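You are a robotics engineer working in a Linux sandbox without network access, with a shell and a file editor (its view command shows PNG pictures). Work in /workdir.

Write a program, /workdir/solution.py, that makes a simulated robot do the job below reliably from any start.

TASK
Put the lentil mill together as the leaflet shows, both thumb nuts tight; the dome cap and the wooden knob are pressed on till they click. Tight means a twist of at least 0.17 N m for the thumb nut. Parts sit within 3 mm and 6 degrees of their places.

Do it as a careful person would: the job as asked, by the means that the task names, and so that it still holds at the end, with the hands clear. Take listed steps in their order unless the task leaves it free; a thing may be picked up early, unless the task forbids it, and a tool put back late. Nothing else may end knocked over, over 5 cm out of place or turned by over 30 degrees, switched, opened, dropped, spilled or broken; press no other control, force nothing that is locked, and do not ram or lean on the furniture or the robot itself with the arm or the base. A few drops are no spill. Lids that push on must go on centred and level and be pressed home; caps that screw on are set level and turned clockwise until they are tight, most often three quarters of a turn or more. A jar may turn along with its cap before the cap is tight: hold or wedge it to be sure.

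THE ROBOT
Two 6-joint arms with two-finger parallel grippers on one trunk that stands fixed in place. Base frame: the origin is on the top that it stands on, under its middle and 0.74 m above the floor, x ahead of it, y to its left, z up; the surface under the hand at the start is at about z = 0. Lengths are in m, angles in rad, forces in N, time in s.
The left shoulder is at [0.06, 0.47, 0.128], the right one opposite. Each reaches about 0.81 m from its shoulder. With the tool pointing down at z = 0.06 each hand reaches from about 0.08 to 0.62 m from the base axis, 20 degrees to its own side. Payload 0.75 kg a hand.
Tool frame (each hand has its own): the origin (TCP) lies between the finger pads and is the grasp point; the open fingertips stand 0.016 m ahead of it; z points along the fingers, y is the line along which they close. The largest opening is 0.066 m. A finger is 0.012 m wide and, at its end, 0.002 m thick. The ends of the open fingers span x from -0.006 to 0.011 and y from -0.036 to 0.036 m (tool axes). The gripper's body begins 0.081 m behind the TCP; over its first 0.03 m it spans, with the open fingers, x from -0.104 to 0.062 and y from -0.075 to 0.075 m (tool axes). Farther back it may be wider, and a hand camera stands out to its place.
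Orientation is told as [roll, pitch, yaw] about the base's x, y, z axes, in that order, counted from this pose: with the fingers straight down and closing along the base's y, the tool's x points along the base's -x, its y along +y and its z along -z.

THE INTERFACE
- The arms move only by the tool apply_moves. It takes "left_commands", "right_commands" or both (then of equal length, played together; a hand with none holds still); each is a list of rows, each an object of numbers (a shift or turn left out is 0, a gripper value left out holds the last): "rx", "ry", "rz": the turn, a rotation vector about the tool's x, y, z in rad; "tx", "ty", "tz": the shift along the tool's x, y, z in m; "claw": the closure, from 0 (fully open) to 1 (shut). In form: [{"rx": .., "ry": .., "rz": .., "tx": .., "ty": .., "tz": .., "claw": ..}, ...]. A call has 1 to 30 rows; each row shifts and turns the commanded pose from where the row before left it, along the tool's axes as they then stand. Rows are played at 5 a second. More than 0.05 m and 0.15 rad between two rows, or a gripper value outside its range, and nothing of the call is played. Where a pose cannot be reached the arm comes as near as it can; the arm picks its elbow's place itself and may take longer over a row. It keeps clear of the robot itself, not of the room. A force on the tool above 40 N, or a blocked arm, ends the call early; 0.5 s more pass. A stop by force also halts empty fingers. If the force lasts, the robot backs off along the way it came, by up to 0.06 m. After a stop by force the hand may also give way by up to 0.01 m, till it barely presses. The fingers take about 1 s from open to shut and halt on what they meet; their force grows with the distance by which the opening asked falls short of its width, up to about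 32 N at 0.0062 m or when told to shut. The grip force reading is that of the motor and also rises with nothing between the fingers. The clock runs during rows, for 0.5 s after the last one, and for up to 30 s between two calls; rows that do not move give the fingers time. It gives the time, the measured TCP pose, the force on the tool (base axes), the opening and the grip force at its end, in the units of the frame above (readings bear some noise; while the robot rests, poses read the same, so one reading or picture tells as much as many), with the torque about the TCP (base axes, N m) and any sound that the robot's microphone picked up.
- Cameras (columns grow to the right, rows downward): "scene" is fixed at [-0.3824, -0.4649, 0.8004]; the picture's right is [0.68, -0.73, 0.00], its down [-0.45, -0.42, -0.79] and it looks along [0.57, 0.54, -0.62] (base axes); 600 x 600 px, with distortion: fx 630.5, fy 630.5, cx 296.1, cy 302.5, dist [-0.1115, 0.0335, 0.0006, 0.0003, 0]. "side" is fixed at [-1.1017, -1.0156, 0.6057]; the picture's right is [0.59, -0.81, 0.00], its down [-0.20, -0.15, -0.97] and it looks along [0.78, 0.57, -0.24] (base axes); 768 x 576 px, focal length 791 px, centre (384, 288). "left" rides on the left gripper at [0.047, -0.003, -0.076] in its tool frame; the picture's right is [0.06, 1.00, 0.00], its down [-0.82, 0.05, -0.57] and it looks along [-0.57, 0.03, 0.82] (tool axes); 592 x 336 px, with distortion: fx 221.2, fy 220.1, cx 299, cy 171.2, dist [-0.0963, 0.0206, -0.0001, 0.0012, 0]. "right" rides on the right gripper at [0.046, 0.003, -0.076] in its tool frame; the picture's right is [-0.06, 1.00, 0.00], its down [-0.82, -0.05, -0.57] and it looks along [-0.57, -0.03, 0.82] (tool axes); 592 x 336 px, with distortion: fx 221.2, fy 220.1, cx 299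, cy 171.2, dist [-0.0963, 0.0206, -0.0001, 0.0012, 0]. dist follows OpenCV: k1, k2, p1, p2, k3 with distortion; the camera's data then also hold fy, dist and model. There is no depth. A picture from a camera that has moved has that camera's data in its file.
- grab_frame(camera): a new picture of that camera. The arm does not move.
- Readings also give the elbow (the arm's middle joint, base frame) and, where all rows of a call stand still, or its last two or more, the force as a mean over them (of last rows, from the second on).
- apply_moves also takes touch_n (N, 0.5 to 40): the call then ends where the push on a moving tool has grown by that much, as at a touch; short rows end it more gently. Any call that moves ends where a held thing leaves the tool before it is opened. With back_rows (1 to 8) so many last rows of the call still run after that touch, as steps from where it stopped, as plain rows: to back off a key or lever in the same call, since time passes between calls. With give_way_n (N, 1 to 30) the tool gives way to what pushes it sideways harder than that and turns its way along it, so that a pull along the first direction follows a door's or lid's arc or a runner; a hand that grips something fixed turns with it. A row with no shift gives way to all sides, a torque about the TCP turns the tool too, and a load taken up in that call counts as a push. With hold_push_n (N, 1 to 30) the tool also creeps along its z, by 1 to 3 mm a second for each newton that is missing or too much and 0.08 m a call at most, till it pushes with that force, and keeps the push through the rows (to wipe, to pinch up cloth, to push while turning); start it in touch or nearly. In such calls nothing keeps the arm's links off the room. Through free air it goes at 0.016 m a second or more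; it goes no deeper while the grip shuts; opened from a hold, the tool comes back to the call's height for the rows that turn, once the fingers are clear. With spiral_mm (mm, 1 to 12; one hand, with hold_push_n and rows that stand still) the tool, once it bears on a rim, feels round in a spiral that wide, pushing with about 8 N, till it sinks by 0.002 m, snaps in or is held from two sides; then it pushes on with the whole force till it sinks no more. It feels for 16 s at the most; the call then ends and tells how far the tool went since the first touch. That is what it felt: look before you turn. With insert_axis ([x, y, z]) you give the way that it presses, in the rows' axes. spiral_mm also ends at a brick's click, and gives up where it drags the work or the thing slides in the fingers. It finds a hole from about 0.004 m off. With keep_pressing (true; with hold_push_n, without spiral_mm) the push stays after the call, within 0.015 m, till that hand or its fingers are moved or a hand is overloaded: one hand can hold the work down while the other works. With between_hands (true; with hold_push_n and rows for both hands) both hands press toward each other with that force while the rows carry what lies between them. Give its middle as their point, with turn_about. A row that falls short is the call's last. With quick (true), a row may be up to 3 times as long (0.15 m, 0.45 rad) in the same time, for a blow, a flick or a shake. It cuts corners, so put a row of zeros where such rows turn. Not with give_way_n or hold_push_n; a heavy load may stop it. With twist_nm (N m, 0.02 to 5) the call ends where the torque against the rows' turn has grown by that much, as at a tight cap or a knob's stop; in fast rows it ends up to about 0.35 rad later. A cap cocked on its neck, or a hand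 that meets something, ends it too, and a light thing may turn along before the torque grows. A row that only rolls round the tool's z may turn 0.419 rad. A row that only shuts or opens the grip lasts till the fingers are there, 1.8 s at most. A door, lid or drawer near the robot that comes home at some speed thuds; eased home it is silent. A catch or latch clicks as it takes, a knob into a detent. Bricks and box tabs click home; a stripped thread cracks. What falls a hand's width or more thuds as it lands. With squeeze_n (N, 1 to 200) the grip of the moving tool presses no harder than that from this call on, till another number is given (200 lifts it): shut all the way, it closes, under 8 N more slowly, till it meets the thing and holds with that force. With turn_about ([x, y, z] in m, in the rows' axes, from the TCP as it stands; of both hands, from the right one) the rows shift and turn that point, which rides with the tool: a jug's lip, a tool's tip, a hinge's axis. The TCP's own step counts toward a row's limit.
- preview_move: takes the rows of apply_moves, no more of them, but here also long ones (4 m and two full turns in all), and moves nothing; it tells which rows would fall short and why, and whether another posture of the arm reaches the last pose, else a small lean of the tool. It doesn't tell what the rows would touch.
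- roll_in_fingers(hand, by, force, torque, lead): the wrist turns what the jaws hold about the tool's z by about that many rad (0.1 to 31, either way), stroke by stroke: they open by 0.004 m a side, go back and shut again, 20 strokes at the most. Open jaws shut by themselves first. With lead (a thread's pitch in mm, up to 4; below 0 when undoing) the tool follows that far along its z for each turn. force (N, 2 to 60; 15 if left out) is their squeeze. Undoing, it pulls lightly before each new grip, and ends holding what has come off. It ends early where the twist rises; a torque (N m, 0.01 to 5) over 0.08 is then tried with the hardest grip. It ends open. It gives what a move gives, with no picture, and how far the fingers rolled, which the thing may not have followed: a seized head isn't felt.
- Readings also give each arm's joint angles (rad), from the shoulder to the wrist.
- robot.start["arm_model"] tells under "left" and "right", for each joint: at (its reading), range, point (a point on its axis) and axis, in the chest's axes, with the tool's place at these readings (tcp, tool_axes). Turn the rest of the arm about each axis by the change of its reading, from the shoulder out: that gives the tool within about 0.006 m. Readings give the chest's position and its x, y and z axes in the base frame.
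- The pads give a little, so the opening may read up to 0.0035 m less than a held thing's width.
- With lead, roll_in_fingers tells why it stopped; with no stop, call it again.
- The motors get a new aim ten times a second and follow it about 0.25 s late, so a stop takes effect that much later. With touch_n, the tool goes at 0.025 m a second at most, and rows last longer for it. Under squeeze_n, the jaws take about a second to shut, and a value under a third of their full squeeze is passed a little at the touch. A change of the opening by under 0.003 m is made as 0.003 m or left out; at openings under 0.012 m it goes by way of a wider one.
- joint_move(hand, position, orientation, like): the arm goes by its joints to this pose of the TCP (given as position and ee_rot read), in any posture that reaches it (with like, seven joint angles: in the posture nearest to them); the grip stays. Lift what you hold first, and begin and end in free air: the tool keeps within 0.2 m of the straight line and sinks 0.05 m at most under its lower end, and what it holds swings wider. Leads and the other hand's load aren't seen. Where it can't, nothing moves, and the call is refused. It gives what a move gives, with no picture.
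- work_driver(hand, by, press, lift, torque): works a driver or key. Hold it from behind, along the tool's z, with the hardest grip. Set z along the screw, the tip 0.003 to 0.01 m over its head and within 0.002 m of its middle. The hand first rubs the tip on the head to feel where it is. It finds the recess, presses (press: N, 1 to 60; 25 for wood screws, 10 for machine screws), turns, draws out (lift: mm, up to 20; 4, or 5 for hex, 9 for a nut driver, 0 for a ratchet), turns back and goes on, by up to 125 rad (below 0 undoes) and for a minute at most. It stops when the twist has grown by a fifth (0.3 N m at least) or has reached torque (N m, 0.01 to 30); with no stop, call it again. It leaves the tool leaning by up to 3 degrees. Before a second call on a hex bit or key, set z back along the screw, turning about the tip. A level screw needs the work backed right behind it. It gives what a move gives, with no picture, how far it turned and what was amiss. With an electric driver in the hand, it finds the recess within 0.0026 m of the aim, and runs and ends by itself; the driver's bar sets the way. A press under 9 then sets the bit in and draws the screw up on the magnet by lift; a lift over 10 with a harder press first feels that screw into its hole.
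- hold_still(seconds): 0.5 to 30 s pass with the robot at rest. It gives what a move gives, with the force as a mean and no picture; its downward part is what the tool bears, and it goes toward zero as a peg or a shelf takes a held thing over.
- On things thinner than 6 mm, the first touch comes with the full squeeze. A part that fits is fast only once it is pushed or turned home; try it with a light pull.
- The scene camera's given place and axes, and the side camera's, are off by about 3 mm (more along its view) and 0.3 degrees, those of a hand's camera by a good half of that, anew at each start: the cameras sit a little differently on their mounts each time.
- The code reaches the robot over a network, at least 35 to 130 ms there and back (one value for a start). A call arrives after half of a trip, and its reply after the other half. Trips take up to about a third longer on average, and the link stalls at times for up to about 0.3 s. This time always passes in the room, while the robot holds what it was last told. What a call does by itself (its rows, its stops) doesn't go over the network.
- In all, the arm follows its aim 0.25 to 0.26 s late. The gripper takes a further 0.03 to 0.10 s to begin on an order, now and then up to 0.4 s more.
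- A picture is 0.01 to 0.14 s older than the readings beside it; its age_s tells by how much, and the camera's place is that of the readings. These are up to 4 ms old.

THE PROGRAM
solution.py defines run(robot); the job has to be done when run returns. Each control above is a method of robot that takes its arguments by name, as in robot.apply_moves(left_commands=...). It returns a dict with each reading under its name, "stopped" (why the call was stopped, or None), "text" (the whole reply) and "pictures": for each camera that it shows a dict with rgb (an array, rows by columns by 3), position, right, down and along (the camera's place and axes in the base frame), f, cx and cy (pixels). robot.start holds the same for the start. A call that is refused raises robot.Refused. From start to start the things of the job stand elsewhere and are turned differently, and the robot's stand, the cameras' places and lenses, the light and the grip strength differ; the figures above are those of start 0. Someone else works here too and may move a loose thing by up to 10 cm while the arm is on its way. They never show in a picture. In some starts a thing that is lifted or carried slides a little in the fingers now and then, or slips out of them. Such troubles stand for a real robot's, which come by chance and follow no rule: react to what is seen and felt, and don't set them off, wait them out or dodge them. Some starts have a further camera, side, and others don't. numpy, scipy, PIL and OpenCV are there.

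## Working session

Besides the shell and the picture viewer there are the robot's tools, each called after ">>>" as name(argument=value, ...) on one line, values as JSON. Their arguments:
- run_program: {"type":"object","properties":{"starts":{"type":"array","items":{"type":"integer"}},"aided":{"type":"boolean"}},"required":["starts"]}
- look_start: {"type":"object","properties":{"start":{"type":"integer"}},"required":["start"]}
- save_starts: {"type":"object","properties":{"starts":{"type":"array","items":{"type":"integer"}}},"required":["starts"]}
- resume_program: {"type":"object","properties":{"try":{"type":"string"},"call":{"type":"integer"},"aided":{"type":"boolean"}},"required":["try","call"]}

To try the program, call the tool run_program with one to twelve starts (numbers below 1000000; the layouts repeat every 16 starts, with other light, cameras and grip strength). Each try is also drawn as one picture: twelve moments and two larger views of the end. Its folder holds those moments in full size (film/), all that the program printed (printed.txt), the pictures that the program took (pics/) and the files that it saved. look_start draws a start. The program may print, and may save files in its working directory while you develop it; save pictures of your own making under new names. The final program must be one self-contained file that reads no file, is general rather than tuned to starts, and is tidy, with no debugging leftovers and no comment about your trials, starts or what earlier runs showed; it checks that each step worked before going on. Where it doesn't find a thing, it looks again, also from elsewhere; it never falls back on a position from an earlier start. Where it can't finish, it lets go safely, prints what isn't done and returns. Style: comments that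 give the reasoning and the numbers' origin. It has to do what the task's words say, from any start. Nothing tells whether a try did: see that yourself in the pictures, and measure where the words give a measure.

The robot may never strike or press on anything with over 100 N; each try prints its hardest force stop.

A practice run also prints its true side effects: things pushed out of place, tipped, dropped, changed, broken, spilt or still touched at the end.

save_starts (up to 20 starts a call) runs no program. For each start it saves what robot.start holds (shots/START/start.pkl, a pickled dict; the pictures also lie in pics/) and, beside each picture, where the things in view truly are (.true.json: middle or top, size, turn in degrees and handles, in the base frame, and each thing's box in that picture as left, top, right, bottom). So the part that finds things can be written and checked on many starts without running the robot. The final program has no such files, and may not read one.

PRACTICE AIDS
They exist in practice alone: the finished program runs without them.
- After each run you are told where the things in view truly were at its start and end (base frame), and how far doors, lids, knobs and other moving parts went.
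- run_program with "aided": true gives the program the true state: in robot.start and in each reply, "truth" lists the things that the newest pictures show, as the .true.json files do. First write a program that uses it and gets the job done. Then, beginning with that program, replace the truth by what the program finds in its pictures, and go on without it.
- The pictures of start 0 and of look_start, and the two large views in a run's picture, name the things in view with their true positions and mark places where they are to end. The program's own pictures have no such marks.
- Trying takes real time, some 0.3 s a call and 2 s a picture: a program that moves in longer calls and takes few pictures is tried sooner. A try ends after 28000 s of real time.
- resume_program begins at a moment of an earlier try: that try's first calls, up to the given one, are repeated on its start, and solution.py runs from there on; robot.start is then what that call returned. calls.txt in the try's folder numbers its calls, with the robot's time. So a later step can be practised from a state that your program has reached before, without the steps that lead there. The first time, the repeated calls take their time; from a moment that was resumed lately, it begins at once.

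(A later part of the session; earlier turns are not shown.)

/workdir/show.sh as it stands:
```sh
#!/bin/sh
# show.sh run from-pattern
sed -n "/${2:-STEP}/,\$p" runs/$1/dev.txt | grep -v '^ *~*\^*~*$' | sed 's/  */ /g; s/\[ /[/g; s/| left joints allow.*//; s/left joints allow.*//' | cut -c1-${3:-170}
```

```bash
cd /workdir; ./show.sh 013_start5 | tail -60; echo ------; ./show.sh 013_start8 | tail -120
```

```text
STEP flour drawer [156.2 197.8] 58.0
 plan 0.762 [array([-11.5, -16. ]), array([-11.5, -0.1])]
 #13 loose 0.46 280 [152.8 199.3 -1.8] -16 T[187, 189, 19] -106 0
TROUBLE Traceback (most recent call last):
 File "solution.py", line 1635, in run
 try: job.step(kind,seat)
 File "solution.py", line 1572, in step
 self.take(self.left, part, grip)
 File "solution.py", line 1184, in take
 arm.glide(over, rest=2)
 File "solution.py", line 888, in glide
 path = self.line(self.pose if start is None else start, goal)
 File "solution.py", line 881, in line
 path = np.array([self.need(nudge(start, share * step)) for share in np.linspace(0, 1, count)])
 File "solution.py", line 821, in need
 raise Trouble('a pose is out of reach')
<run_path>.Trouble: a pose is out of reach
------
STEP flour drawer [133.8 206. ] 77.5
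 plan 1.133 [array([0., -139.]), array([0. , -179.2])]
 #18 loose 0.61 231 [127.8 206.3 1.3] 41 T[158, 227, 19] -49 0
 #19 loose 0.61 230 [127.9 206.1 1.6] 41 T[158, 227, 19] -49 0
 at grip [-0.1 -0.9 2. ] [-6.6 -2. 4. ]
 at grip [0.9 -0.7 0.9] [-2.2 0.5 1. ]
 opening 54.9 56.2 33.1
 #20 held 0.43 152 [127. 207.4 1.6] 42 [0.1 0.3 -0. 0.8 -1.3 -4.6] T[157, 228, 19] -49 0
 #21 held 0.52 151 [191.5 177.3 27.6] 0 [0.5 -0.1 -0.1 -1.3 -2.3 2.8] T[228, 174, 45] -90 1
 #21 aim 0.0 0 [0. -0. -0. 0. -0. 0.] 
 settle 0 [0. -0.3 1.3]
 settle 1 [0.2 -1.2 1.2]
 settle 2 [0.8 -0.2 0.2]
 #22 held 0.54 151 [196.9 174.5 11.6] 1 [0.1 0. -0.1 -0.6 -1. 0.1] T[233, 172, 29] -90 1
 #22 aim 0.0 0 [0. -0. -0. 0. 0. 0.] 
 on ledge [-90.7 -1.7 1.1 -2.6 8.6 -1.7] [-2.4 1.9 5. ]
 fed -77.669 [-78.3 -1.1 1.4] [0. 0. 0.] [-3.5 6. -0.4]
 fed -65.272 [-66.1 -1. 0.8] [0. 0.6 -0.5] [-5.4 4.7 -0.1]
 fed -53.091 [-54.7 -0.8 0.9] [0. 1.2 -0.7] [-5.5 4. 1.1]
 fed -41.657 [-42.8 -0.7 0.8] [0. 1.7 -0.9] [-4.3 4.6 0.4]
 fed -35.0 [-36.2 -0.6 0.7] [0. 2.1 -1.1] [-5.2 4.7 1.1]
 on knob [-0.5 0.3 -0.5 -3.7 7.8 -1.3] 15.3
 #23 held 0.3 144 [254.4 175.1 8.7] 0 [0.3 0.3 -0.7 3.1 15.9 4.9] T[290, 171, 27] -91 0
 fed -22.881 [-22.8 -0.3 0.6] [0. 0. 0.] [-3.9 5.1 0.2]
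 fed -9.836 [-11.3 -0.4 0.3] [0. 0.2 -0.1] [-4.3 5.1 0.9]
 fed 7.0 [1.4 -0.5 0. ] [0. 0.4 0. ] [-7.9 6.7 2.4]
 #24 held 0.0 0 [290.2 175.3 7.6] 1 [-0. 0. 0. 0. 0. 0.] T[326, 170, 27] -91 0
 #24 aim 0.57 108 [-0.4 -1.1 0.4 -1.5 -0.1 -4.2] 
STEP spindle [307. -9.] 131.2
 plan 0.279 [array([0., -3.]), array([0. , -74.2])]
 #25 loose 0.63 455 [308. -4.3 18.3] -14 T[307, -9, 59] -108 0
 at grip [0.6 -1.1 0.6] [-2.2 -2. 0.8]
 opening 9.0 10.0 33.2
 #26 held 0.65 264 [307.8 -2.6 18.7] -106 [0.3 0.3 -0.3 -2.4 1.4 34.5] T[307, -8, 59] -108 0
 #27 held 0.68 265 [340.1 175.2 95.8] -179 [-0. 0.1 -0.1 -2.3 -0.6 3.5] T[343, 168, 137] 179 1
 #27 aim 0.77 361 [0.1 0.2 -0. -0.5 0.3 0.1] 
 #28 held 0.65 265 [339.9 176.4 68.5] -180 [0. 0.1 -0.1 -1.4 -0.2 4.3] T[343, 169, 110] 180 1
 #28 aim 0.7 329 [-0.1 -0.1 0.1 -0.5 -0. -0.1] 
 settle 0 [2.4 -3.1 2.3]
 settle 1 [0.2 0.6 -0.1]
 over [0. -0.9 15. -2.2 -7.2 -3.3]
 dipped [0.5 -2. 12.5 -0.2 -1.7 -4.4] [-3.5 3.8 7.1] 
 wiggle 1.0 12.473 [-3.5 3.8 7.1]
 wiggle 2.0 12.622 [3.8 -4.5 0. ]
 wiggle 3.0 12.501 [-0.5 1. 6.9]
 wiggle 4.0 12.423 [-0.6 -0.2 7.6]
 #29 held 0.68 265 [342.3 173.5 68.5] -179 [0.1 0.2 -0.1 -2.7 2.2 6.8] T[345, 167, 110] -180 1
 #29 aim 0.71 351 [-0. 0. 0.1 -0.5 0.2 0.1] 
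TROUBLE Traceback (most recent call last):
 File "solution.py", line 1635, in run
 try: job.step(kind,seat)
 File "solution.py", line 1574, in step
 fit.get(kind, self.slide_on)(self.left, inverse(self.rig.mill) @ place)
 File "solution.py", line 1429, in slide_on
 raise Trouble('the %s does not go on' % kind.name)
<run_path>.Trouble: the spindle does not go on
```

```bash
cd /workdir; cat src/a_geom.py src/b_models.py
```

```text
import numpy as np
import cv2
from scipy.optimize import linear_sum_assignment
from scipy.spatial import ConvexHull, cKDTree
from scipy.spatial.transform import Rotation

MM = 0.001
UP = np.array([0.0, 0.0, 1.0])


# ----------------------------------------------------------------------------
# Poses: 4 x 4 matrices, lengths in m
# ----------------------------------------------------------------------------

def turn(vector):
    return cv2.Rodrigues(np.asarray(vector, float).reshape(3, 1))[0]


def turn_vector(R):
    sine = np.array([R[2, 1] - R[1, 2], R[0, 2] - R[2, 0], R[1, 0] - R[0, 1]]) / 2
    size, cosine = np.sqrt(sine @ sine), (np.trace(R) - 1) / 2
    return sine * np.arctan2(size, cosine) / (size + 1e-300) if cosine > -0.9 else Rotation.from_matrix(R).as_rotvec()


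def frame(position=(0, 0, 0), R=None, yaw=0.0):
    T = np.eye(4)
    T[:3, :3] = turn([0, 0, yaw]) if R is None else R
    T[:3, 3] = position
    return T


def inverse(T):
    return frame(-T[:3, :3].T @ T[:3, 3], T[:3, :3].T)


def apply(T, points):
    return np.asarray(points) @ T[:3, :3].T + T[:3, 3]


def nudge(T, step):
    """T shifted by step[:3] and turned about its own origin by step[3:], in the parent's axes."""
    return frame(T[:3, 3] + step[:3], turn(step[3:6]) @ T[:3, :3])


def gap(A, B):
    """The step for which nudge(B, step) is A."""
    return np.r_[A[:3, 3] - B[:3, 3], turn_vector(A[:3, :3] @ B[:3, :3].T)]


def yaw_of(T):
    return np.arctan2(T[1, 0] - T[0, 1], T[0, 0] + T[1, 1])


def lean_of(T):
    return np.arccos(np.clip(T[2, 2], -1, 1))


def wrap(angle, period=2 * np.pi):
    return (angle + period / 2) % period - period / 2


def unit(v):
    v = np.asarray(v, float)
    return v / (np.linalg.norm(v, axis=-1, keepdims=True) + 1e-12)


# ----------------------------------------------------------------------------
# Shapes: each gives points on its visible edges and tells what it hides.
# They are written in mm and kept in m.
# ----------------------------------------------------------------------------

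def line_points(a, b, pitch):
    a, b = np.array(a, float), np.array(b, float)
    n = max(1, int(np.linalg.norm(b - a) / pitch + 0.37))
    s = (np.arange(n)[:, None] + 0.5) / n
    return (a + s * (b - a)) * MM, np.tile(unit(b - a), (n, 1))


class Wire:
    """Edges that hide nothing: the rim of a hole, a label."""

    def __init__(self, points, closed=True, pitch=1.5):
        ends = list(points[1:]) + ([points[0]] if closed else [])
        pieces = [line_points(a, b, pitch) for a, b in zip(points, ends)]
        self.points, self.tangents = (np.vstack(x) for x in zip(*pieces))

    def edges(self, eye):
        return self.points, self.tangents

    def hides(self, points, eye):
        return np.zeros(len(points), bool)


class Block(Wire):
    """A box from corner low to corner high.

    skip names faces (as '-z') whose edges do not show. What lies within bore
    of the z axis stands in a well, and is not hidden by the box.
    """

    def __init__(self, low, high, pitch=3.0, skip=(), bore=0.0):
        self.low, self.high, self.bore = np.array(low) * MM, np.array(high) * MM, bore * MM
        pieces = []
        for k in range(3):
            i, j = (k + 1) % 3, (k + 2) % 3
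            for si, sj in ((0, 0), (0, 1), (1, 0), (1, 1)):
                if '-+'[si] + 'xyz'[i] in skip or '-+'[sj] + 'xyz'[j] in skip:
                    continue
                a = np.zeros(3)
                a[i], a[j], a[k] = (low, high)[si][i], (low, high)[sj][j], low[k]
                b = a.copy()
                b[k] = high[k]
                pieces.append(line_points(a, b, pitch))
        pieces.append((np.zeros((0, 3)), np.zeros((0, 3))))
        self.points, self.tangents = (np.vstack(x) for x in zip(*pieces))

    def hides(self, points, eye):
        ray = eye - points + 1e-12
        a, b = (self.low + 0.1 * MM - points) / ray, (self.high - 0.1 * MM - points) / ray
        enter, leave = np.minimum(a, b).max(1), np.maximum(a, b).min(1)
        return (leave > np.maximum(enter, 0)) & (enter < 1) & (np.hypot(*points.T[:2]) >= self.bore)


class Lathe:
    """A body of revolution about z from a profile of (radius, z) corners.

    rims lists the corners that show as circles (all, if None). slot cuts away
    |y| < slot. place moves the whole body.
    """

    def __init__(self, profile, rims=None, pitch=1.5, slot=0.0, place=None):
        profile = np.array(profile, float)
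        self.slot, self.place = slot * MM, np.eye(4) if place is None else place
        points, tangents = [np.zeros((0, 3))], [np.zeros((0, 3))]
        for r, z in profile[list(range(len(profile)) if rims is None else rims)]:
            if r > 0:
                n = max(12, 4 * int(np.pi * r / pitch / 2 + 0.37))
                a = (np.arange(n) + 0.5) * 2 * np.pi / n
                ring = np.c_[r * np.cos(a), r * np.sin(a), np.full(n, z)]
                keep = np.abs(ring[:, 1]) >= slot
                points.append(ring[keep] * MM)
                tangents.append(np.c_[-np.sin(a), np.cos(a), 0 * a][keep])
        self.points, self.tangents = np.vstack(points), np.vstack(tangents)
        self.a, self.b = profile[:-1] * MM, profile[1:] * MM
        # Outline points ride on the walls that rise; each has its radius, height and slope.
        walls = [np.zeros((0, 3))]
        for a, b in zip(profile[:-1], profile[1:]):
            if b[1] - a[1] > 0.2:
                n = max(1, int(np.linalg.norm(b - a) / pitch + 0.37))
                s = (np.arange(n)[:, None] + 0.5) / n
                walls.append(np.c_[(a + s * (b - a)) * MM, np.full(n, (b[0] - a[0]) / (b[1] - a[1]))])
        self.walls = np.vstack(walls)

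    def edges(self, eye):
        eye = apply(inverse(self.place), eye)
        r, z, slope = self.walls.T
        cosine = (r + slope * (eye[2] - z)) / (np.hypot(eye[0], eye[1]) + 1e-9)
        points, tangents = [self.points], [self.tangents]
        for side in (-1, 1):
            a = np.arctan2(eye[1], eye[0]) + side * np.arccos(np.clip(cosine, -1, 1))
            # A wall seen from within its cone has no outline: such points go onto the axis with no tangent.
            real = (np.abs(cosine) < 1)[:, None]
            points.append(np.c_[r * np.cos(a), r * np.sin(a), z] * np.where(real, 1, [0, 0, 1]))
            tangents.append(unit(np.c_[slope * np.cos(a), slope * np.sin(a), 1 + 0 * a]) * real)
        return apply(self.place, np.vstack(points)), np.vstack(tangents) @ self.place[:3, :3].T

    def hides(self, points, eye):
        back = inverse(self.place)
        points = apply(back, points)
        ray = unit(apply(back, eye) - points)
        x, y, z = points.T[:, :, None]
        dx, dy, dz = ray.T[:, :, None]
        (r0, z0), (r1, z1) = self.a.T, self.b.T
        flat = np.abs(z1 - z0) < 1e-7
        slope = (r1 - r0) / np.where(flat, 1, z1 - z0)
        radius = r0 + slope * (z - z0)
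        A = dx * dx + dy * dy - (slope * dz) ** 2 + 1e-12
        B = x * dx + y * dy - radius * slope * dz
        square = B * B - A * (x * x + y * y - radius * radius)
        root = np.sqrt(np.maximum(square, 0))
        hidden = np.zeros(len(points), bool)
        for s in ((-B - root) / A, (-B + root) / A):
            s = np.where(flat, (z0 - z) / (dz + 1e-12), s)
            rr, zz = np.hypot(x + s * dx, y + s * dy), z + s * dz
            on = np.where(flat, (rr - r0) * (rr - r1) < 0, (square > 0) & ((zz - z0) * (zz - z1) < 0))
            hidden |= (on & (s > 0.4 * MM) & (np.abs(y + s * dy) >= self.slot)).any(1)
        return hidden


class Plate(Wire):
    """A flat bar along x, from bar[0] to bar[1] and bar[2] to either side, with discs (x, radius) on it."""

    def __init__(self, bar, discs, low, high, pitch=1.5, bore=0.0):
        self.bar, self.discs, self.bore = np.array(bar) * MM, np.array(discs) * MM, bore * MM
        self.low, self.high = low * MM, high * MM
        shapes = [Wire([(bar[i], side * bar[2], z) for i, side in ((0, -1), (1, -1), (1, 1), (0, 1))], pitch=pitch)
                  for z in (low, high)]
        for x, radius in discs:
            shapes.append(Lathe([(radius, low), (radius, high)], pitch=pitch))
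            shapes[-1].points += (x * MM, 0, 0)
        self.points, self.tangents = np.vstack([s.points for s in shapes]), np.vstack([s.tangents for s in shapes])

    def covers(self, points, margin):
        x, y = points[..., 0], points[..., 1]
        inside = (x > self.bar[0] + margin) & (x < self.bar[1] - margin) & (np.abs(y) < self.bar[2] - margin)
        for centre, radius in self.discs:
            inside |= np.hypot(x - centre, y) < radius - margin
        return inside

    def edges(self, eye):
        return self.points, self.tangents * ~self.covers(self.points, 0.05 * MM)[:, None]

    def hides(self, points, eye):
        ray = eye - points
        levels = np.linspace(self.low, self.high, 5)[1:, None]
        s = (levels - points[:, 2]) / (ray[:, 2] + 1e-12)
        crossed = (self.covers(points + s[..., None] * ray, 0.05 * MM) & (s > 1e-4) & (s < 1)).any(0)
        return crossed & (np.hypot(*points.T[:2]) >= self.bore)


class Model:
    """A rigid thing made of shapes."""

    def __init__(self, *shapes):
        self.shapes = shapes

    def edges(self, eye):
        return tuple(np.vstack(x) for x in zip(*(s.edges(eye) for s in self.shapes)))

    def hides(self, points, eye):
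        hidden = np.zeros(len(points), bool)
        for shape in self.shapes:
            hidden[~hidden] = shape.hides(points[~hidden], eye)
        return hidden

    def cloud(self):
        """Points some 4 mm apart on all edges and outlines, to keep the hands clear of."""
        points = np.vstack([self.edges(np.array(eye, float))[0] for eye in ((9, 0, 0), (0, 9, 0), (6, 6, 0), (6, -6, 0))])
        return points[np.unique(np.round(points / (4 * MM)), axis=0, return_index=True)[1]]


def square(half, z):
    return [(half, half, z), (-half, half, z), (-half, -half, z), (half, -half, z)]


def lattice(x, y, z, pitch=0.012):
    """Points that fill a box; each of x, y, z is a value or a (low, high) pair, in m."""
    spans = [np.linspace(np.min(s), np.max(s), 1 + int(np.ceil(np.ptp(s) / pitch))) for s in (x, y, z)]
    return np.stack(np.meshgrid(*spans), -1).reshape(-1, 3)


# ----------------------------------------------------------------------------
# The mill and its parts, in mm as measured in close pictures. Each frame has z
# up from the thing's foot. The mill's x runs from the drawer's side to the
# back, its y along the two studs.
# ----------------------------------------------------------------------------

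PLINTH = 8.0           # also the floor of the drawer's opening
DECK = 66.0            # top of the wooden body
FRONT = -52.0
STUD_Y = 70.0
POST_TOP = DECK + 20   # the hopper's ears lie here
STUD_TOP = DECK + 34.8
BEARING = DECK - 10    # the spindle's shoulder stands here
BLOCK_TOP = 17.0       # and here in its wooden block
CRANK_LENGTH = 64.0


def mill_model():
    shapes = [
        Block((FRONT, -85, PLINTH), (-FRONT, 85, DECK), skip=('-z',), bore=20),
        Block((-61.5, -97.3, 0), (61.5, 97.3, PLINTH), skip=('+z',), pitch=6),
        Lathe([(41.9, DECK), (17.8, DECK), (17.8, DECK - 20)], rims=[0, 1], pitch=2.5),
        Lathe([(33, DECK), (33, DECK + 8), (26, DECK + 8), (26, DECK)], rims=[1, 2], slot=5, pitch=2.5),
        Lathe([(9, BEARING), (5.3, BEARING)]),
        Wire([(FRONT - 0.3, y, DECK + z) for y, z in ((22.2, -16.4), (22.2, -3.9), (-22.2, -3.9), (-22.2, -16.4))],
             pitch=2.5),
        Wire([(FRONT, y, z) for y, z in ((31, PLINTH), (31, 41.8), (-31, 41.8), (-31, PLINTH))], False, 2.5)]
    for side in (-1, 1):
        shapes.append(Lathe([(10.8, DECK), (8.8, DECK + 4), (8.9, POST_TOP + 0.2), (3, POST_TOP + 0.2), (3, STUD_TOP),
                             (0, STUD_TOP)], rims=[0, 2, 4], place=frame((0, side * STUD_Y * MM, 0))))
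        shapes += [Wire([(end * 32.6, side * 5, DECK + 8), (end * 25.6, side * 5, DECK + 8)], False)
                   for end in (-1, 1)]
    return Model(*shapes)


def drawer_model():
    """Origin behind the front plate; x runs toward the back."""
    return Model(
        Block((0, -28.1, 0), (87.2, -23.9, 31.8), skip=('+y', '-x', '+x')),
        Block((0, 23.9, 0), (87.2, 28.1, 31.8), skip=('-y', '-x', '+x')),
        Block((83, -28.1, 0), (87.2, 28.1, 31.8), skip=('-x',)),
        Wire([(3.8, -23.9, 31.8), (83, -23.9, 31.8), (83, 23.9, 31.8), (3.8, 23.9, 31.8)], pitch=3),
        Block((-5.6, -32.7, 0), (0, 32.7, 37.7)),
        Lathe([(4.5, 5.6), (4.5, 15.1), (8.4, 15.1), (8.4, 22.5), (0, 22.5)], rims=[2, 3],
              place=frame((0, 0, 19 * MM), turn((0, -np.pi / 2, 0)))))


def spindle_model():
    """Origin under its shoulder; a 12 mm journal reaches below that."""
    return Model(
        Lathe([(8, 0), (8, 10), (0, 10)], rims=[0, 1], pitch=1),
        Block((-5, -5, 10), (5, 5, 25.9), 1),
        Lathe([(5, 25.9), (5, 76.3), (0, 76.3)], rims=[1]),
        Block((-3.5, -3.5, 76.3), (3.5, 3.5, 86.7), 1),
        Lathe([(2.3, 88.2), (2.3, 95.5), (1.8, 96), (0, 96)], rims=[0, 2], pitch=0.8))


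def hopper_model():
    """The ears lie along x, the hub's two spokes along y."""
    ears = (-STUD_Y, STUD_Y)
    return Model(
        Lathe([(22.5, 3.5), (22.2, 12), (36.1, 36), (33.9, 36), (19.5, 12), (18.9, 3.5), (18.9, 0)],
              rims=[0, 2, 3, 5], pitch=2),
        Plate((*ears, 8.9), [(-STUD_Y, 12.1), (0, 27), (STUD_Y, 12.1)], 0, 3.5, 2, bore=19.4),
        Lathe([(9.6, 26.2), (9.6, 36), (5.4, 36), (5.4, 26.2)], rims=[0, 1, 2]),
        *[Lathe([(3.35, 3.5), (3.35, 0)], rims=[0], place=frame((x * MM, 0, 0))) for x in ears],
        *[Block((-2.5, y, 31), (2.5, y + 20.4, 34.5), 2, skip=('-y', '+y')) for y in (-30, 9.6)])


def ring_model():
    """The lugs lie along x."""
    return Model(Lathe([(23.9, 0), (23.9, 19.9), (18.9, 19.9), (15.7, 0)]),
                 Block((23.9, -4, 0), (31, 4, 6.8), 1.2, skip=('-x',)),
                 Block((-31, -4, 0), (-23.9, 4, 6.8), 1.2, skip=('+x',)))


def crank_model():
    """Origin in the square hole; x runs toward the pin."""
    return Model(Plate((0, CRANK_LENGTH, 5.5), [(0, 10.5), (CRANK_LENGTH, 8.9)], 0, 11.5),
                 Wire(square(3.72, 11.5), pitch=1),
                 Lathe([(3.4, 11.5), (3.4, 24), (2.3, 25), (0, 25)], rims=[0, 2], pitch=1,
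                       place=frame((CRANK_LENGTH * MM, 0, 0))))


def tube_model(outer, inner, height):
    return Model(Lathe([(outer, 0), (outer, height), (inner, height), (inner, 0)], rims=[0, 1, 2], pitch=1))


MILL = mill_model()
BLOCK = Model(Lathe([(27, -BLOCK_TOP), (27, 0), (0, 0)], rims=[0, 1], pitch=2))


class Kind:
    """A sort of part, and how it is held.

    fold is the order of its symmetry about z (0: round). The pads close on hold,
    across width, with the fingertips no lower than floor. spins lists the hand's
    headings in the part's frame, where only some will do. rest is the height of
    its frame where it lies about.
    """

    def __init__(self, name, model, fold, hold, width, floor, spins=None, rest=0.0):
        self.name, self.model, self.fold, self.spins = name, model, fold, spins
        self.hold, self.width, self.floor, self.rest = np.array(hold) * MM, width * MM, floor * MM, rest * MM
        self.cloud = model.cloud()
        self.height = self.cloud[:, 2].max()

    def turns(self, step=np.pi / 12):
        """The turns about z that leave it looking the same."""
        return np.arange(0, 2 * np.pi - 1e-6, 2 * np.pi / self.fold if self.fold else step)


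DRAWER = Kind('flour drawer', drawer_model(), 1, (21, 0, 20), 56.2, 10, (0, np.pi))
SPINDLE = Kind('spindle', spindle_model(), 4, (0, 0, 58), 10, 40, rest=BLOCK_TOP)
CONE = Kind('cone burr', Model(Lathe([(14.3, 0), (14, 10), (10.2, 20), (0, 20)], rims=[0, 2]),
                               Wire(square(5.2, 20), pitch=1)), 4, (0, 0, 8), 28.3, 2.5)
RING = Kind('ring burr', ring_model(), 2, (0, 0, 15), 47.8, 10)
HOPPER = Kind('hopper', hopper_model(), 2, (0, 0, 30), 19.2, 24, (np.pi / 2, -np.pi / 2))
NUT = Kind('thumb nut', tube_model(11.85, 2.9, 15), 0, (0, 0, 15), 23.7, 8)
COLLAR = Kind('spacer collar', tube_model(10.55, 5.15, 9.8), 0, (0, 0, 7), 21, 2)
CRANK = Kind('mill crank', crank_model(), 1, (22, 0, 8), 11, 2.5, (0, np.pi))
CAP = Kind('dome cap', Model(Lathe([(8.45, 0), (8.5, 7.4), (8.3, 10.3), (5.8, 12.9), (3.7, 14.3), (0, 14.8)],
                                   rims=[0], pitch=0.5)), 0, (0, 0, 6), 17, 2)
KNOB = Kind('wooden knob', Model(Lathe([(8.2, 0), (10.2, 6.4), (13.1, 15.1), (13.4, 21.4), (12.6, 23.7), (8, 29.2),
                                        (0, 29.2)], rims=[0, 2, 3, 5], pitch=1)), 0, (0, 0, 18), 26.6, 11)


def seat(x, y, z, yaw=0.0):
    return frame(np.array([x, y, z]) * MM, yaw=yaw)


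# The leaflet's steps, with each part's place in the mill's frame. The crank points at the right-hand stud.
STEPS = [(DRAWER, seat(FRONT, 0, PLINTH)),
         (SPINDLE, seat(0, 0, BEARING)),
         (CONE, seat(0, 0, DECK)),
         (RING, seat(0, 0, DECK)),
         (HOPPER, seat(0, 0, POST_TOP, np.pi / 2)),
         (NUT, seat(0, STUD_Y, POST_TOP + 3.5)),
         (NUT, seat(0, -STUD_Y, POST_TOP + 3.5)),
         (COLLAR, seat(0, 0, POST_TOP + 36)),
         (CRANK, seat(0, 0, BEARING + 76.3, -np.pi / 2)),
         (CAP, seat(0, 0, BEARING + 88)),
         (KNOB, seat(0, -CRANK_LENGTH, BEARING + 88, -np.pi / 2))]
```

```bash
cd /workdir; cat src/c_vision.py src/d_kin.py src/e_rig.py
```

```text
# ----------------------------------------------------------------------------
# Pictures, and fitting a model's edges to them
# ----------------------------------------------------------------------------

# Two convex hulls (blade, knuckle) that cover a finger as its camera sees it:
# mm in the tool's frame, y counted outward from the finger's inner face.
FINGER_HULLS = ([(8, -0.5, 17), (-4, 0.5, 13.6), (-26.6, 6.9, -59.7), (14.5, 3, -55), (18, 32, -44), (-14, 35, -58)],
                [(24, 8, -44), (25.4, 32, -45), (-2, 51, -51), (8, 34, -72), (-15, 10, -66)])


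class Shot:
    """One picture. pose is the camera's believed pose in the base frame."""

    def __init__(self, picture):
        self.rgb = picture['rgb']
        self.image = cv2.GaussianBlur(self.rgb.astype(np.float32), (0, 0), 0.6)
        self.focal = np.array([picture['f'], picture.get('fy', picture['f'])], float)
        self.centre = np.array([picture['cx'], picture['cy']], float)
        self.dist = np.array(picture.get('dist', np.zeros(5)), float)
        u, _, v = np.linalg.svd(np.array([picture['right'], picture['down'], picture['along']], float).T)
        self.pose = frame(picture['position'], u @ v)
        self.free = np.ones(self.rgb.shape[:2], bool)
        self.fields = {}

    def project(self, points):
        """Pixels of points given in the camera's frame."""
        depth = np.maximum(points[..., 2], 0.01)
        x, y = points[..., 0] / depth, points[..., 1] / depth
        k1, k2, p1, p2 = self.dist[:4]
        r2 = x * x + y * y
        k = 1 + np.minimum(r2, 4) * (k1 + k2 * np.minimum(r2, 4))
        return np.stack([x * k + 2 * p1 * x * y + p2 * (r2 + 2 * x * x),
                         y * k + 2 * p2 * x * y + p1 * (r2 + 2 * y * y)], -1) * self.focal + self.centre

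    def shows(self, pixels, margin=3):
        height, width = self.free.shape
        u, v = pixels[..., 0], pixels[..., 1]
        inside = (u > margin) & (u < width - 1 - margin) & (v > margin) & (v < height - 1 - margin)
        return inside & self.free[np.clip(v + 0.5, 0, height - 1).astype(int),
                                  np.clip(u + 0.5, 0, width - 1).astype(int)]

    def mask_fingers(self, tool, opening):
        """Marks what the fingers cover; tool is the tool's pose in the camera's frame."""
        covered = np.zeros(self.free.shape, np.uint8)
        s = np.linspace(0, 1, 5)[:, None, None]
        for side in (-1, 1):
            for hull in FINGER_HULLS:
                corners = np.array(hull) * [MM, side * MM, MM] + [0, side * opening / 2, 0]
                i, j = np.triu_indices(len(corners), 1)
                pixels = self.project(apply(tool, (corners[i] * s + corners[j] * (1 - s)).reshape(-1, 3)))
                cv2.fillConvexPoly(covered, cv2.convexHull(np.round(pixels).astype(np.int32)), 1)
        self.free = cv2.dilate(covered, np.ones((5, 5), np.uint8)) == 0

    def directions(self, blur):
        """Edge strength (0 to 1) times the cosine and sine of twice the edge normal's angle."""
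        if blur not in self.fields:
            gx, gy = (cv2.Sobel(self.image, cv2.CV_32F, *d, scale=0.125) for d in ((1, 0), (0, 1)))
            xx, yy, xy = (gx * gx).sum(2), (gy * gy).sum(2), (gx * gy).sum(2)
            floor = (2.5 + 0.045 * np.linalg.norm(self.image, axis=2)) ** 2
            field = np.dstack([xx - yy, 2 * xy]) * (self.free / (xx + yy + floor))[..., None]
            self.fields[blur] = cv2.GaussianBlur(field.astype(np.float32), (0, 0), blur)
        return self.fields[blur]

    def sample(self, pixels):
        pixels = pixels.astype(np.float32)
        return cv2.remap(self.image, pixels[..., 0], pixels[..., 1], cv2.INTER_LINEAR,
                         borderMode=cv2.BORDER_REPLICATE)


class Outline:
    """The edge points of a model that a shot should show, with the model at pose in the camera's frame."""

    def __init__(self, shot, model, pose, others=()):
        self.shot = shot
        eye = inverse(pose)[:3, 3]
        points, tangents = model.edges(eye)
        seen = apply(pose, points)
        pixels = shot.project(seen)
        along = shot.project(seen + tangents @ pose[:3, :3].T * 0.1 * MM) - pixels
        full = 0.1 * MM * shot.focal[0] / np.maximum(seen[:, 2], 0.01)
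        keep = (seen[:, 2] > 0.02) & shot.shows(pixels) & (np.linalg.norm(along, axis=1) > 0.2 * full)
        keep[keep] = ~model.hides(points[keep], eye)
        for other, place in others:
            back = inverse(place)
            keep[keep] = ~other.hides(apply(back, seen[keep]), back[:3, 3])
        self.index = np.flatnonzero(keep)
        self.points, self.pixels = points[keep], pixels[keep]
        self.along = unit(along[keep])
        self.normals = self.along[:, ::-1] * [1, -1]

    def measure(self, reach):
        """Steps in brightness or colour across each edge point, within reach px: offsets and strengths."""
        s = np.arange(-reach - 1.0, reach + 1.01, 0.5)
        line = self.pixels[:, None] + s[:, None] * self.normals[:, None]
        profile = sum(self.shot.sample(line + k * self.along[:, None]) for k in (-1.2, 0, 1.2)) / 3
        step = np.linalg.norm(profile[:, 2:] - profile[:, :-2], axis=2)
        a, b, c = step[:, :-2], step[:, 1:-1], step[:, 2:]
        peak = (b > a) & (b >= c) & self.shot.shows(line[:, 2:-2], 1)
        offsets = s[2:-2] + 0.25 * (a - c) / np.minimum(a - 2 * b + c, -1e-6) * peak
        # Grain and wood figure both grow with brightness, so a step counts relative to it.
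        strength = b / (2.5 + 0.045 * np.linalg.norm(profile[:, 2:-2], axis=2)) * peak
        return offsets, strength

    def match(self, reach):
        """For each point the likeliest edge: its offset in px and a weight from 0 to 1."""
        offsets, strength = self.measure(reach)
        trust = strength ** 2 / (strength ** 2 + 1.0)
        best = (trust * np.exp(-1.0 * (offsets / reach) ** 2)).argmax(1)
        rows = np.arange(len(best))
        return offsets[rows, best], trust[rows, best]

    def slide(self, reach, blur=0.8):
        """How well the points lie on like-directed edges, for every shift of up to reach px."""
        field = cv2.copyMakeBorder(self.shot.directions(blur), reach, reach, reach, reach, cv2.BORDER_CONSTANT)
        nx, ny = self.normals.T
        wanted = np.c_[nx * nx - ny * ny, 2 * nx * ny].astype(np.float32)
        cells = np.round(self.pixels).astype(int)
        low, high = cells.min(0), cells.max(0) + 1
        stencil = np.zeros((high[1] - low[1], high[0] - low[0], 2), np.float32)
        np.add.at(stencil, (cells[:, 1] - low[1], cells[:, 0] - low[0]), wanted)
        patch = field[low[1]:high[1] + 2 * reach, low[0]:high[0] + 2 * reach]
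        return cv2.matchTemplate(patch, stencil, cv2.TM_CCORR) / len(cells)


def pose_rows(outline, pose):
    """How far each edge point moves across its edge (px) with nudge(pose, step)."""
    arms = outline.points @ pose[:3, :3].T
    seen = arms + pose[:3, 3]
    base = outline.shot.project(seen)
    shift = np.stack([((outline.shot.project(seen + 1e-5 * e) - base) * outline.normals).sum(1)
                      for e in np.eye(3)], 1) / 1e-5
    return np.hstack([shift, np.cross(arms, shift)])


def belief(shot, shift, spin, axes=None):
    """Prior information for a pose in the camera's frame, from its spread along the base's (or other) axes."""
    spread = np.r_[np.broadcast_to(shift, 3), np.broadcast_to(spin, 3)]
    B = np.kron(np.eye(2), shot.pose[:3, :3] if axes is None else axes)
    return B.T @ np.diag(spread ** -2.0) @ B


class Sight:
    """A model fitted to a shot, starting from pose (camera's frame) and drawn toward prior by info.

    score is the share of the expected edges that the picture bears out.
    """

    def __init__(self, shot, model, pose, info, prior=None, others=(), reaches=(4, 3, 2, 2)):
        prior = pose if prior is None else prior
        self.shot, self.model, self.score, self.count = shot, model, 0.0, 0
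        self.pose, self.info, self.pull = pose, np.zeros((6, 6)), np.zeros(6)
        for reach in reaches:
            outline = Outline(shot, model, self.pose, others)
            if len(outline.points) < 12:
                self.score = 0.0
                return
            offsets, trust = outline.match(reach)
            J, step = pose_rows(outline, self.pose), np.zeros(6)
            # Edges scatter by 0.25 px, but neighbours err alike: each counts as good to 1 px only.
            for width in (reach, reach / 2, reach / 3):
                weight = trust / (1 + ((offsets - J @ step) / width) ** 2) ** 2
                self.info = J.T @ (J * weight[:, None])
                step = np.linalg.solve(self.info + info, J.T @ (weight * offsets) - info @ gap(self.pose, prior))
            self.pose = nudge(self.pose, step)
            left = offsets - J @ step
            self.pull = J.T @ (weight * left)
            self.score, self.count = float(np.mean(trust * np.exp(-(left / 0.7) ** 2))), len(left)

    @property
    def place(self):
        return self.shot.pose @ self.pose


WIDE = (8, 6, 4, 3, 2, 2)   # px; for a large thing whose size in the picture is unsure


def seek(shot, model, guesses, info, reach, others=(), tries=2, reaches=(4, 3, 2, 2)):
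    """Slides each guess (base frame) over the shot by up to reach px, and fits the best few."""
    found = []
    for guess in guesses:
        pose = inverse(shot.pose) @ guess
        outline = Outline(shot, model, pose, others)
        if len(outline.points) >= 12:
            scores = outline.slide(reach)
            row, column = np.unravel_index(scores.argmax(), scores.shape)
            found.append((scores[row, column], outline, pose, np.array([column, row]) - reach))
    sights = []
    for _, outline, pose, shift in sorted(found, key=lambda f: -f[0])[:tries]:
        J = pose_rows(outline, pose)
        step = np.linalg.solve(J.T @ J + info, J.T @ (outline.normals @ shift))
        sights.append(Sight(shot, model, nudge(pose, step), info, pose, others, reaches))
    return max(sights, key=lambda s: s.score, default=None)

# ----------------------------------------------------------------------------
# Arm kinematics
# ----------------------------------------------------------------------------

HAND_DOWN = np.diag([-1.0, 1.0, -1.0])
JOINTS = [0, 1, 3, 4, 5, 6]  # the readings list a seventh, fixed joint


def hand_axes(yaw=0.0, pitch=0.0, roll=0.0):
    return turn((0, 0, yaw)) @ turn((0, pitch, 0)) @ turn((roll, 0, 0)) @ HAND_DOWN


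class Chain:
    """Forward and inverse kinematics from the robot's own arm model."""

    def __init__(self, start, side):
        model = start['arm_model'][side]
        chest = frame(start['chest position'], np.array(start['chest axes'], float).T)
        self.at = np.array(model['at'], float)[JOINTS]
        self.range = np.array(model['range'], float)[JOINTS]
        self.axes = unit(np.array(model['axis'], float)[JOINTS]) @ chest[:3, :3].T
        self.pivots = apply(chest, np.array(model['point'], float)[JOINTS])
        u, _, v = np.linalg.svd(np.array(model['tool_axes'], float).T)
        self.tool = chest @ frame(model['tcp'], u @ v)
        self.shoulder = self.pivots[1]
        self.senses = np.where([1, 0, 0, 1, 0, 1], np.sign(self.axes[0, 2]), 1)   # the arms mirror each other

    def links(self, q):
        """The tool's pose, and each joint's axis and pivot."""
        R, p = np.eye(3), np.zeros(3)
        axes, pivots = np.empty((6, 3)), np.empty((6, 3))
        for i in range(6):
            axes[i], pivots[i] = R @ self.axes[i], R @ self.pivots[i] + p
            R = R @ turn(self.axes[i] * (q[i] - self.at[i]))
            p = pivots[i] - R @ self.pivots[i]
        return frame(p, R) @ self.tool, axes, pivots

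    def forward(self, q):
        return self.links(q)[0]

    def jacobian(self, q):
        T, axes, pivots = self.links(q)
        return T, np.vstack([np.cross(axes, T[:3, 3] - pivots).T, axes.T])

    def outline(self, goal):
        """Joint angles for the pose goal in closed form, elbow up and wrist not flipped, or None.

        The lengths are those of the arm model: the elbow lies 0.3 m up and 0.0595 m ahead of the
        shoulder, the wrist 0.3 m from the elbow and the TCP 0.1997 m from the wrist.
        """
        upper, bend, fore = np.hypot(0.3, 0.0595), np.arctan2(0.0595, 0.3), 0.3
        x, y, z = goal[:3, 3] - 0.1997 * goal[:3, 2] - self.shoulder
        cosine = (x * x + y * y + z * z - upper ** 2 - fore ** 2) / (2 * upper * fore)
        if abs(cosine) >= 1:
            return None
        bearing, fold = np.arctan2(y, x), np.arccos(cosine)
        shoulder = np.arctan2(np.hypot(x, y), z) - np.arctan2(fore * np.sin(fold), upper + fore * cosine) - bend
        M = turn((0, -shoulder - fold - bend, 0)) @ turn((0, 0, -bearing)) @ goal[:3, :3]
        return self.senses * np.array([bearing, shoulder, fold + bend, np.arctan2(M[1, 2], M[0, 2]),
                                       np.arccos(np.clip(M[2, 2], -1, 1)), np.arctan2(M[2, 1], -M[2, 0])])

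    def solve(self, goal, q):
        """Joint angles near q for the pose goal, or None."""
        q = np.array(q, float)
        for _ in range(40):
            T, J = self.jacobian(q)
            error = gap(goal, T)
            if np.abs(error).max() < 2e-6:
                return q
            step = np.linalg.solve(J.T @ J + 1e-6 * np.eye(6), J.T @ error)
            q += step * min(1.0, 0.4 / np.abs(step).max())
        return None


def read_pose(reply, side):
    roll, pitch, yaw = reply[side + '_ee_rot']
    return frame(reply[side + '_position'], hand_axes(yaw, pitch, roll))


def read_joints(reply, side):
    return np.array(reply[side + '_joint angles'], float)[JOINTS]

# ----------------------------------------------------------------------------
# Calibration: the mill is screwed down, so it serves as the yardstick for the
# joints' zero errors, their sag and the seat of each hand's camera.
# ----------------------------------------------------------------------------

SIDES = ('left', 'right')


class Rig:
    """True poses from joint readings, and the mill's pose, refined with each sight of the mill."""

    # Per arm: 6 zero errors (told as 2 to 6 degrees in all), sag of shoulder, elbow
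    # and wrist (rad per N m), the camera's shift and turn. Then the mill's x, y, z, yaw.
    ARM_SPREAD = np.r_[np.radians([1.5, 1, 1, 3, 1.5, 3]), 0.001, 0.002, 0.01, [2 * MM] * 3, np.radians([0.2] * 3)]
    SPREAD = np.r_[ARM_SPREAD, ARM_SPREAD, 0.006, 0.006, 0.0003, 0.01]

    def __init__(self, start):
        self.chains = {side: Chain(start, side) for side in SIDES}
        self.mounts = {side: inverse(self.chains[side].tool) @ Shot(start['pictures'][side]).pose for side in SIDES}
        self.x = np.zeros(len(self.SPREAD))
        self.mill_guess = None
        self.sights = []

    def errors(self, side):
        return self.x[15 * SIDES.index(side):][:15]

    @property
    def mill(self):
        return nudge(self.mill_guess, np.r_[self.x[30:33], 0, 0, self.x[33]])

    def sag_rows(self, side, q):
        """Each joint's turn per unit of the three sags, under the weights of a light arm's links."""
        T, axes, pivots = self.chains[side].links(q)
        centres = [(pivots[1] + pivots[2]) / 2, (pivots[2] + pivots[4]) / 2, 0.6 * pivots[4] + 0.4 * T[:3, 3]]
        rows = np.zeros((6, 3))
        for joint, link in ((1, 0), (2, 1), (3, 2), (4, 2)):
            lever = (np.array(centres[link:]) - pivots[joint]).sum(0)
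            rows[joint, link] = 7.0 * (lever[0] * axes[joint][1] - lever[1] * axes[joint][0])
        return rows

    def offsets(self, side, q):
        errors = self.errors(side)
        return errors[:6] + self.sag_rows(side, q) @ errors[6:9]

    def tool(self, side, q):
        return self.chains[side].forward(q + self.offsets(side, q))

    def mount(self, side):
        return nudge(self.mounts[side], self.errors(side)[9:])

    def place(self, shot):
        """Gives a hand camera's shot its true pose by the present calibration."""
        shot.tool = self.tool(shot.side, shot.q)
        shot.pose = shot.tool @ self.mount(shot.side)
        shot.mask_fingers(inverse(self.mount(shot.side)), shot.opening)

    def learn(self, sight):
        shot = sight.shot
        # A single posture strays from the model by about 0.15 mm and 0.05 degrees.
        stray = np.diag(np.r_[[0.15 * MM] * 3, np.radians([0.05] * 3)] ** 2)
        info = np.linalg.solve(np.eye(6) + sight.info @ stray, sight.info)
        self.sights.append((shot.side, shot.q, self.sag_rows(shot.side, shot.q), sight.pose, info))
        for rounds in range(4 if len(self.sights) < 12 else 2):
            H, g = np.diag(self.SPREAD ** -2.0), -self.x / self.SPREAD ** 2
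            for side, q, sag, seen, info in self.sights:
                miss, J = self.compare(side, q, sag, seen)
                weight = 1 / (1 + miss @ info @ miss / 30) if rounds else 1 / (1 + miss @ info @ miss / 30) ** 0.5
                H += weight * J.T @ info @ J
                g += weight * J.T @ info @ miss
            self.x += np.linalg.solve(H, g)

    def compare(self, side, q, sag, seen):
        """The mill as seen less the mill as expected (camera's frame), and how the latter moves with x."""
        errors, mill = self.errors(side), self.mill
        tool, axes, pivots = self.chains[side].links(q + errors[:6] + sag @ errors[6:9])
        camera = tool @ self.mount(side)
        origin, R = mill[:3, 3], tool[:3, :3]
        joints = np.vstack([np.cross(axes, origin - pivots).T, axes.T])
        J = np.zeros((6, len(self.x)))
        J[:, 15 * SIDES.index(side):][:, :15] = -np.hstack([
            joints, joints @ sag, np.vstack([R, 0 * R]), np.vstack([np.cross(R.T, origin - camera[:3, 3]).T, R])])
        J[[0, 1, 2, 5], [30, 31, 32, 33]] = 1
        return gap(seen, inverse(camera) @ mill), np.kron(np.eye(2), camera[:3, :3].T) @ J
```

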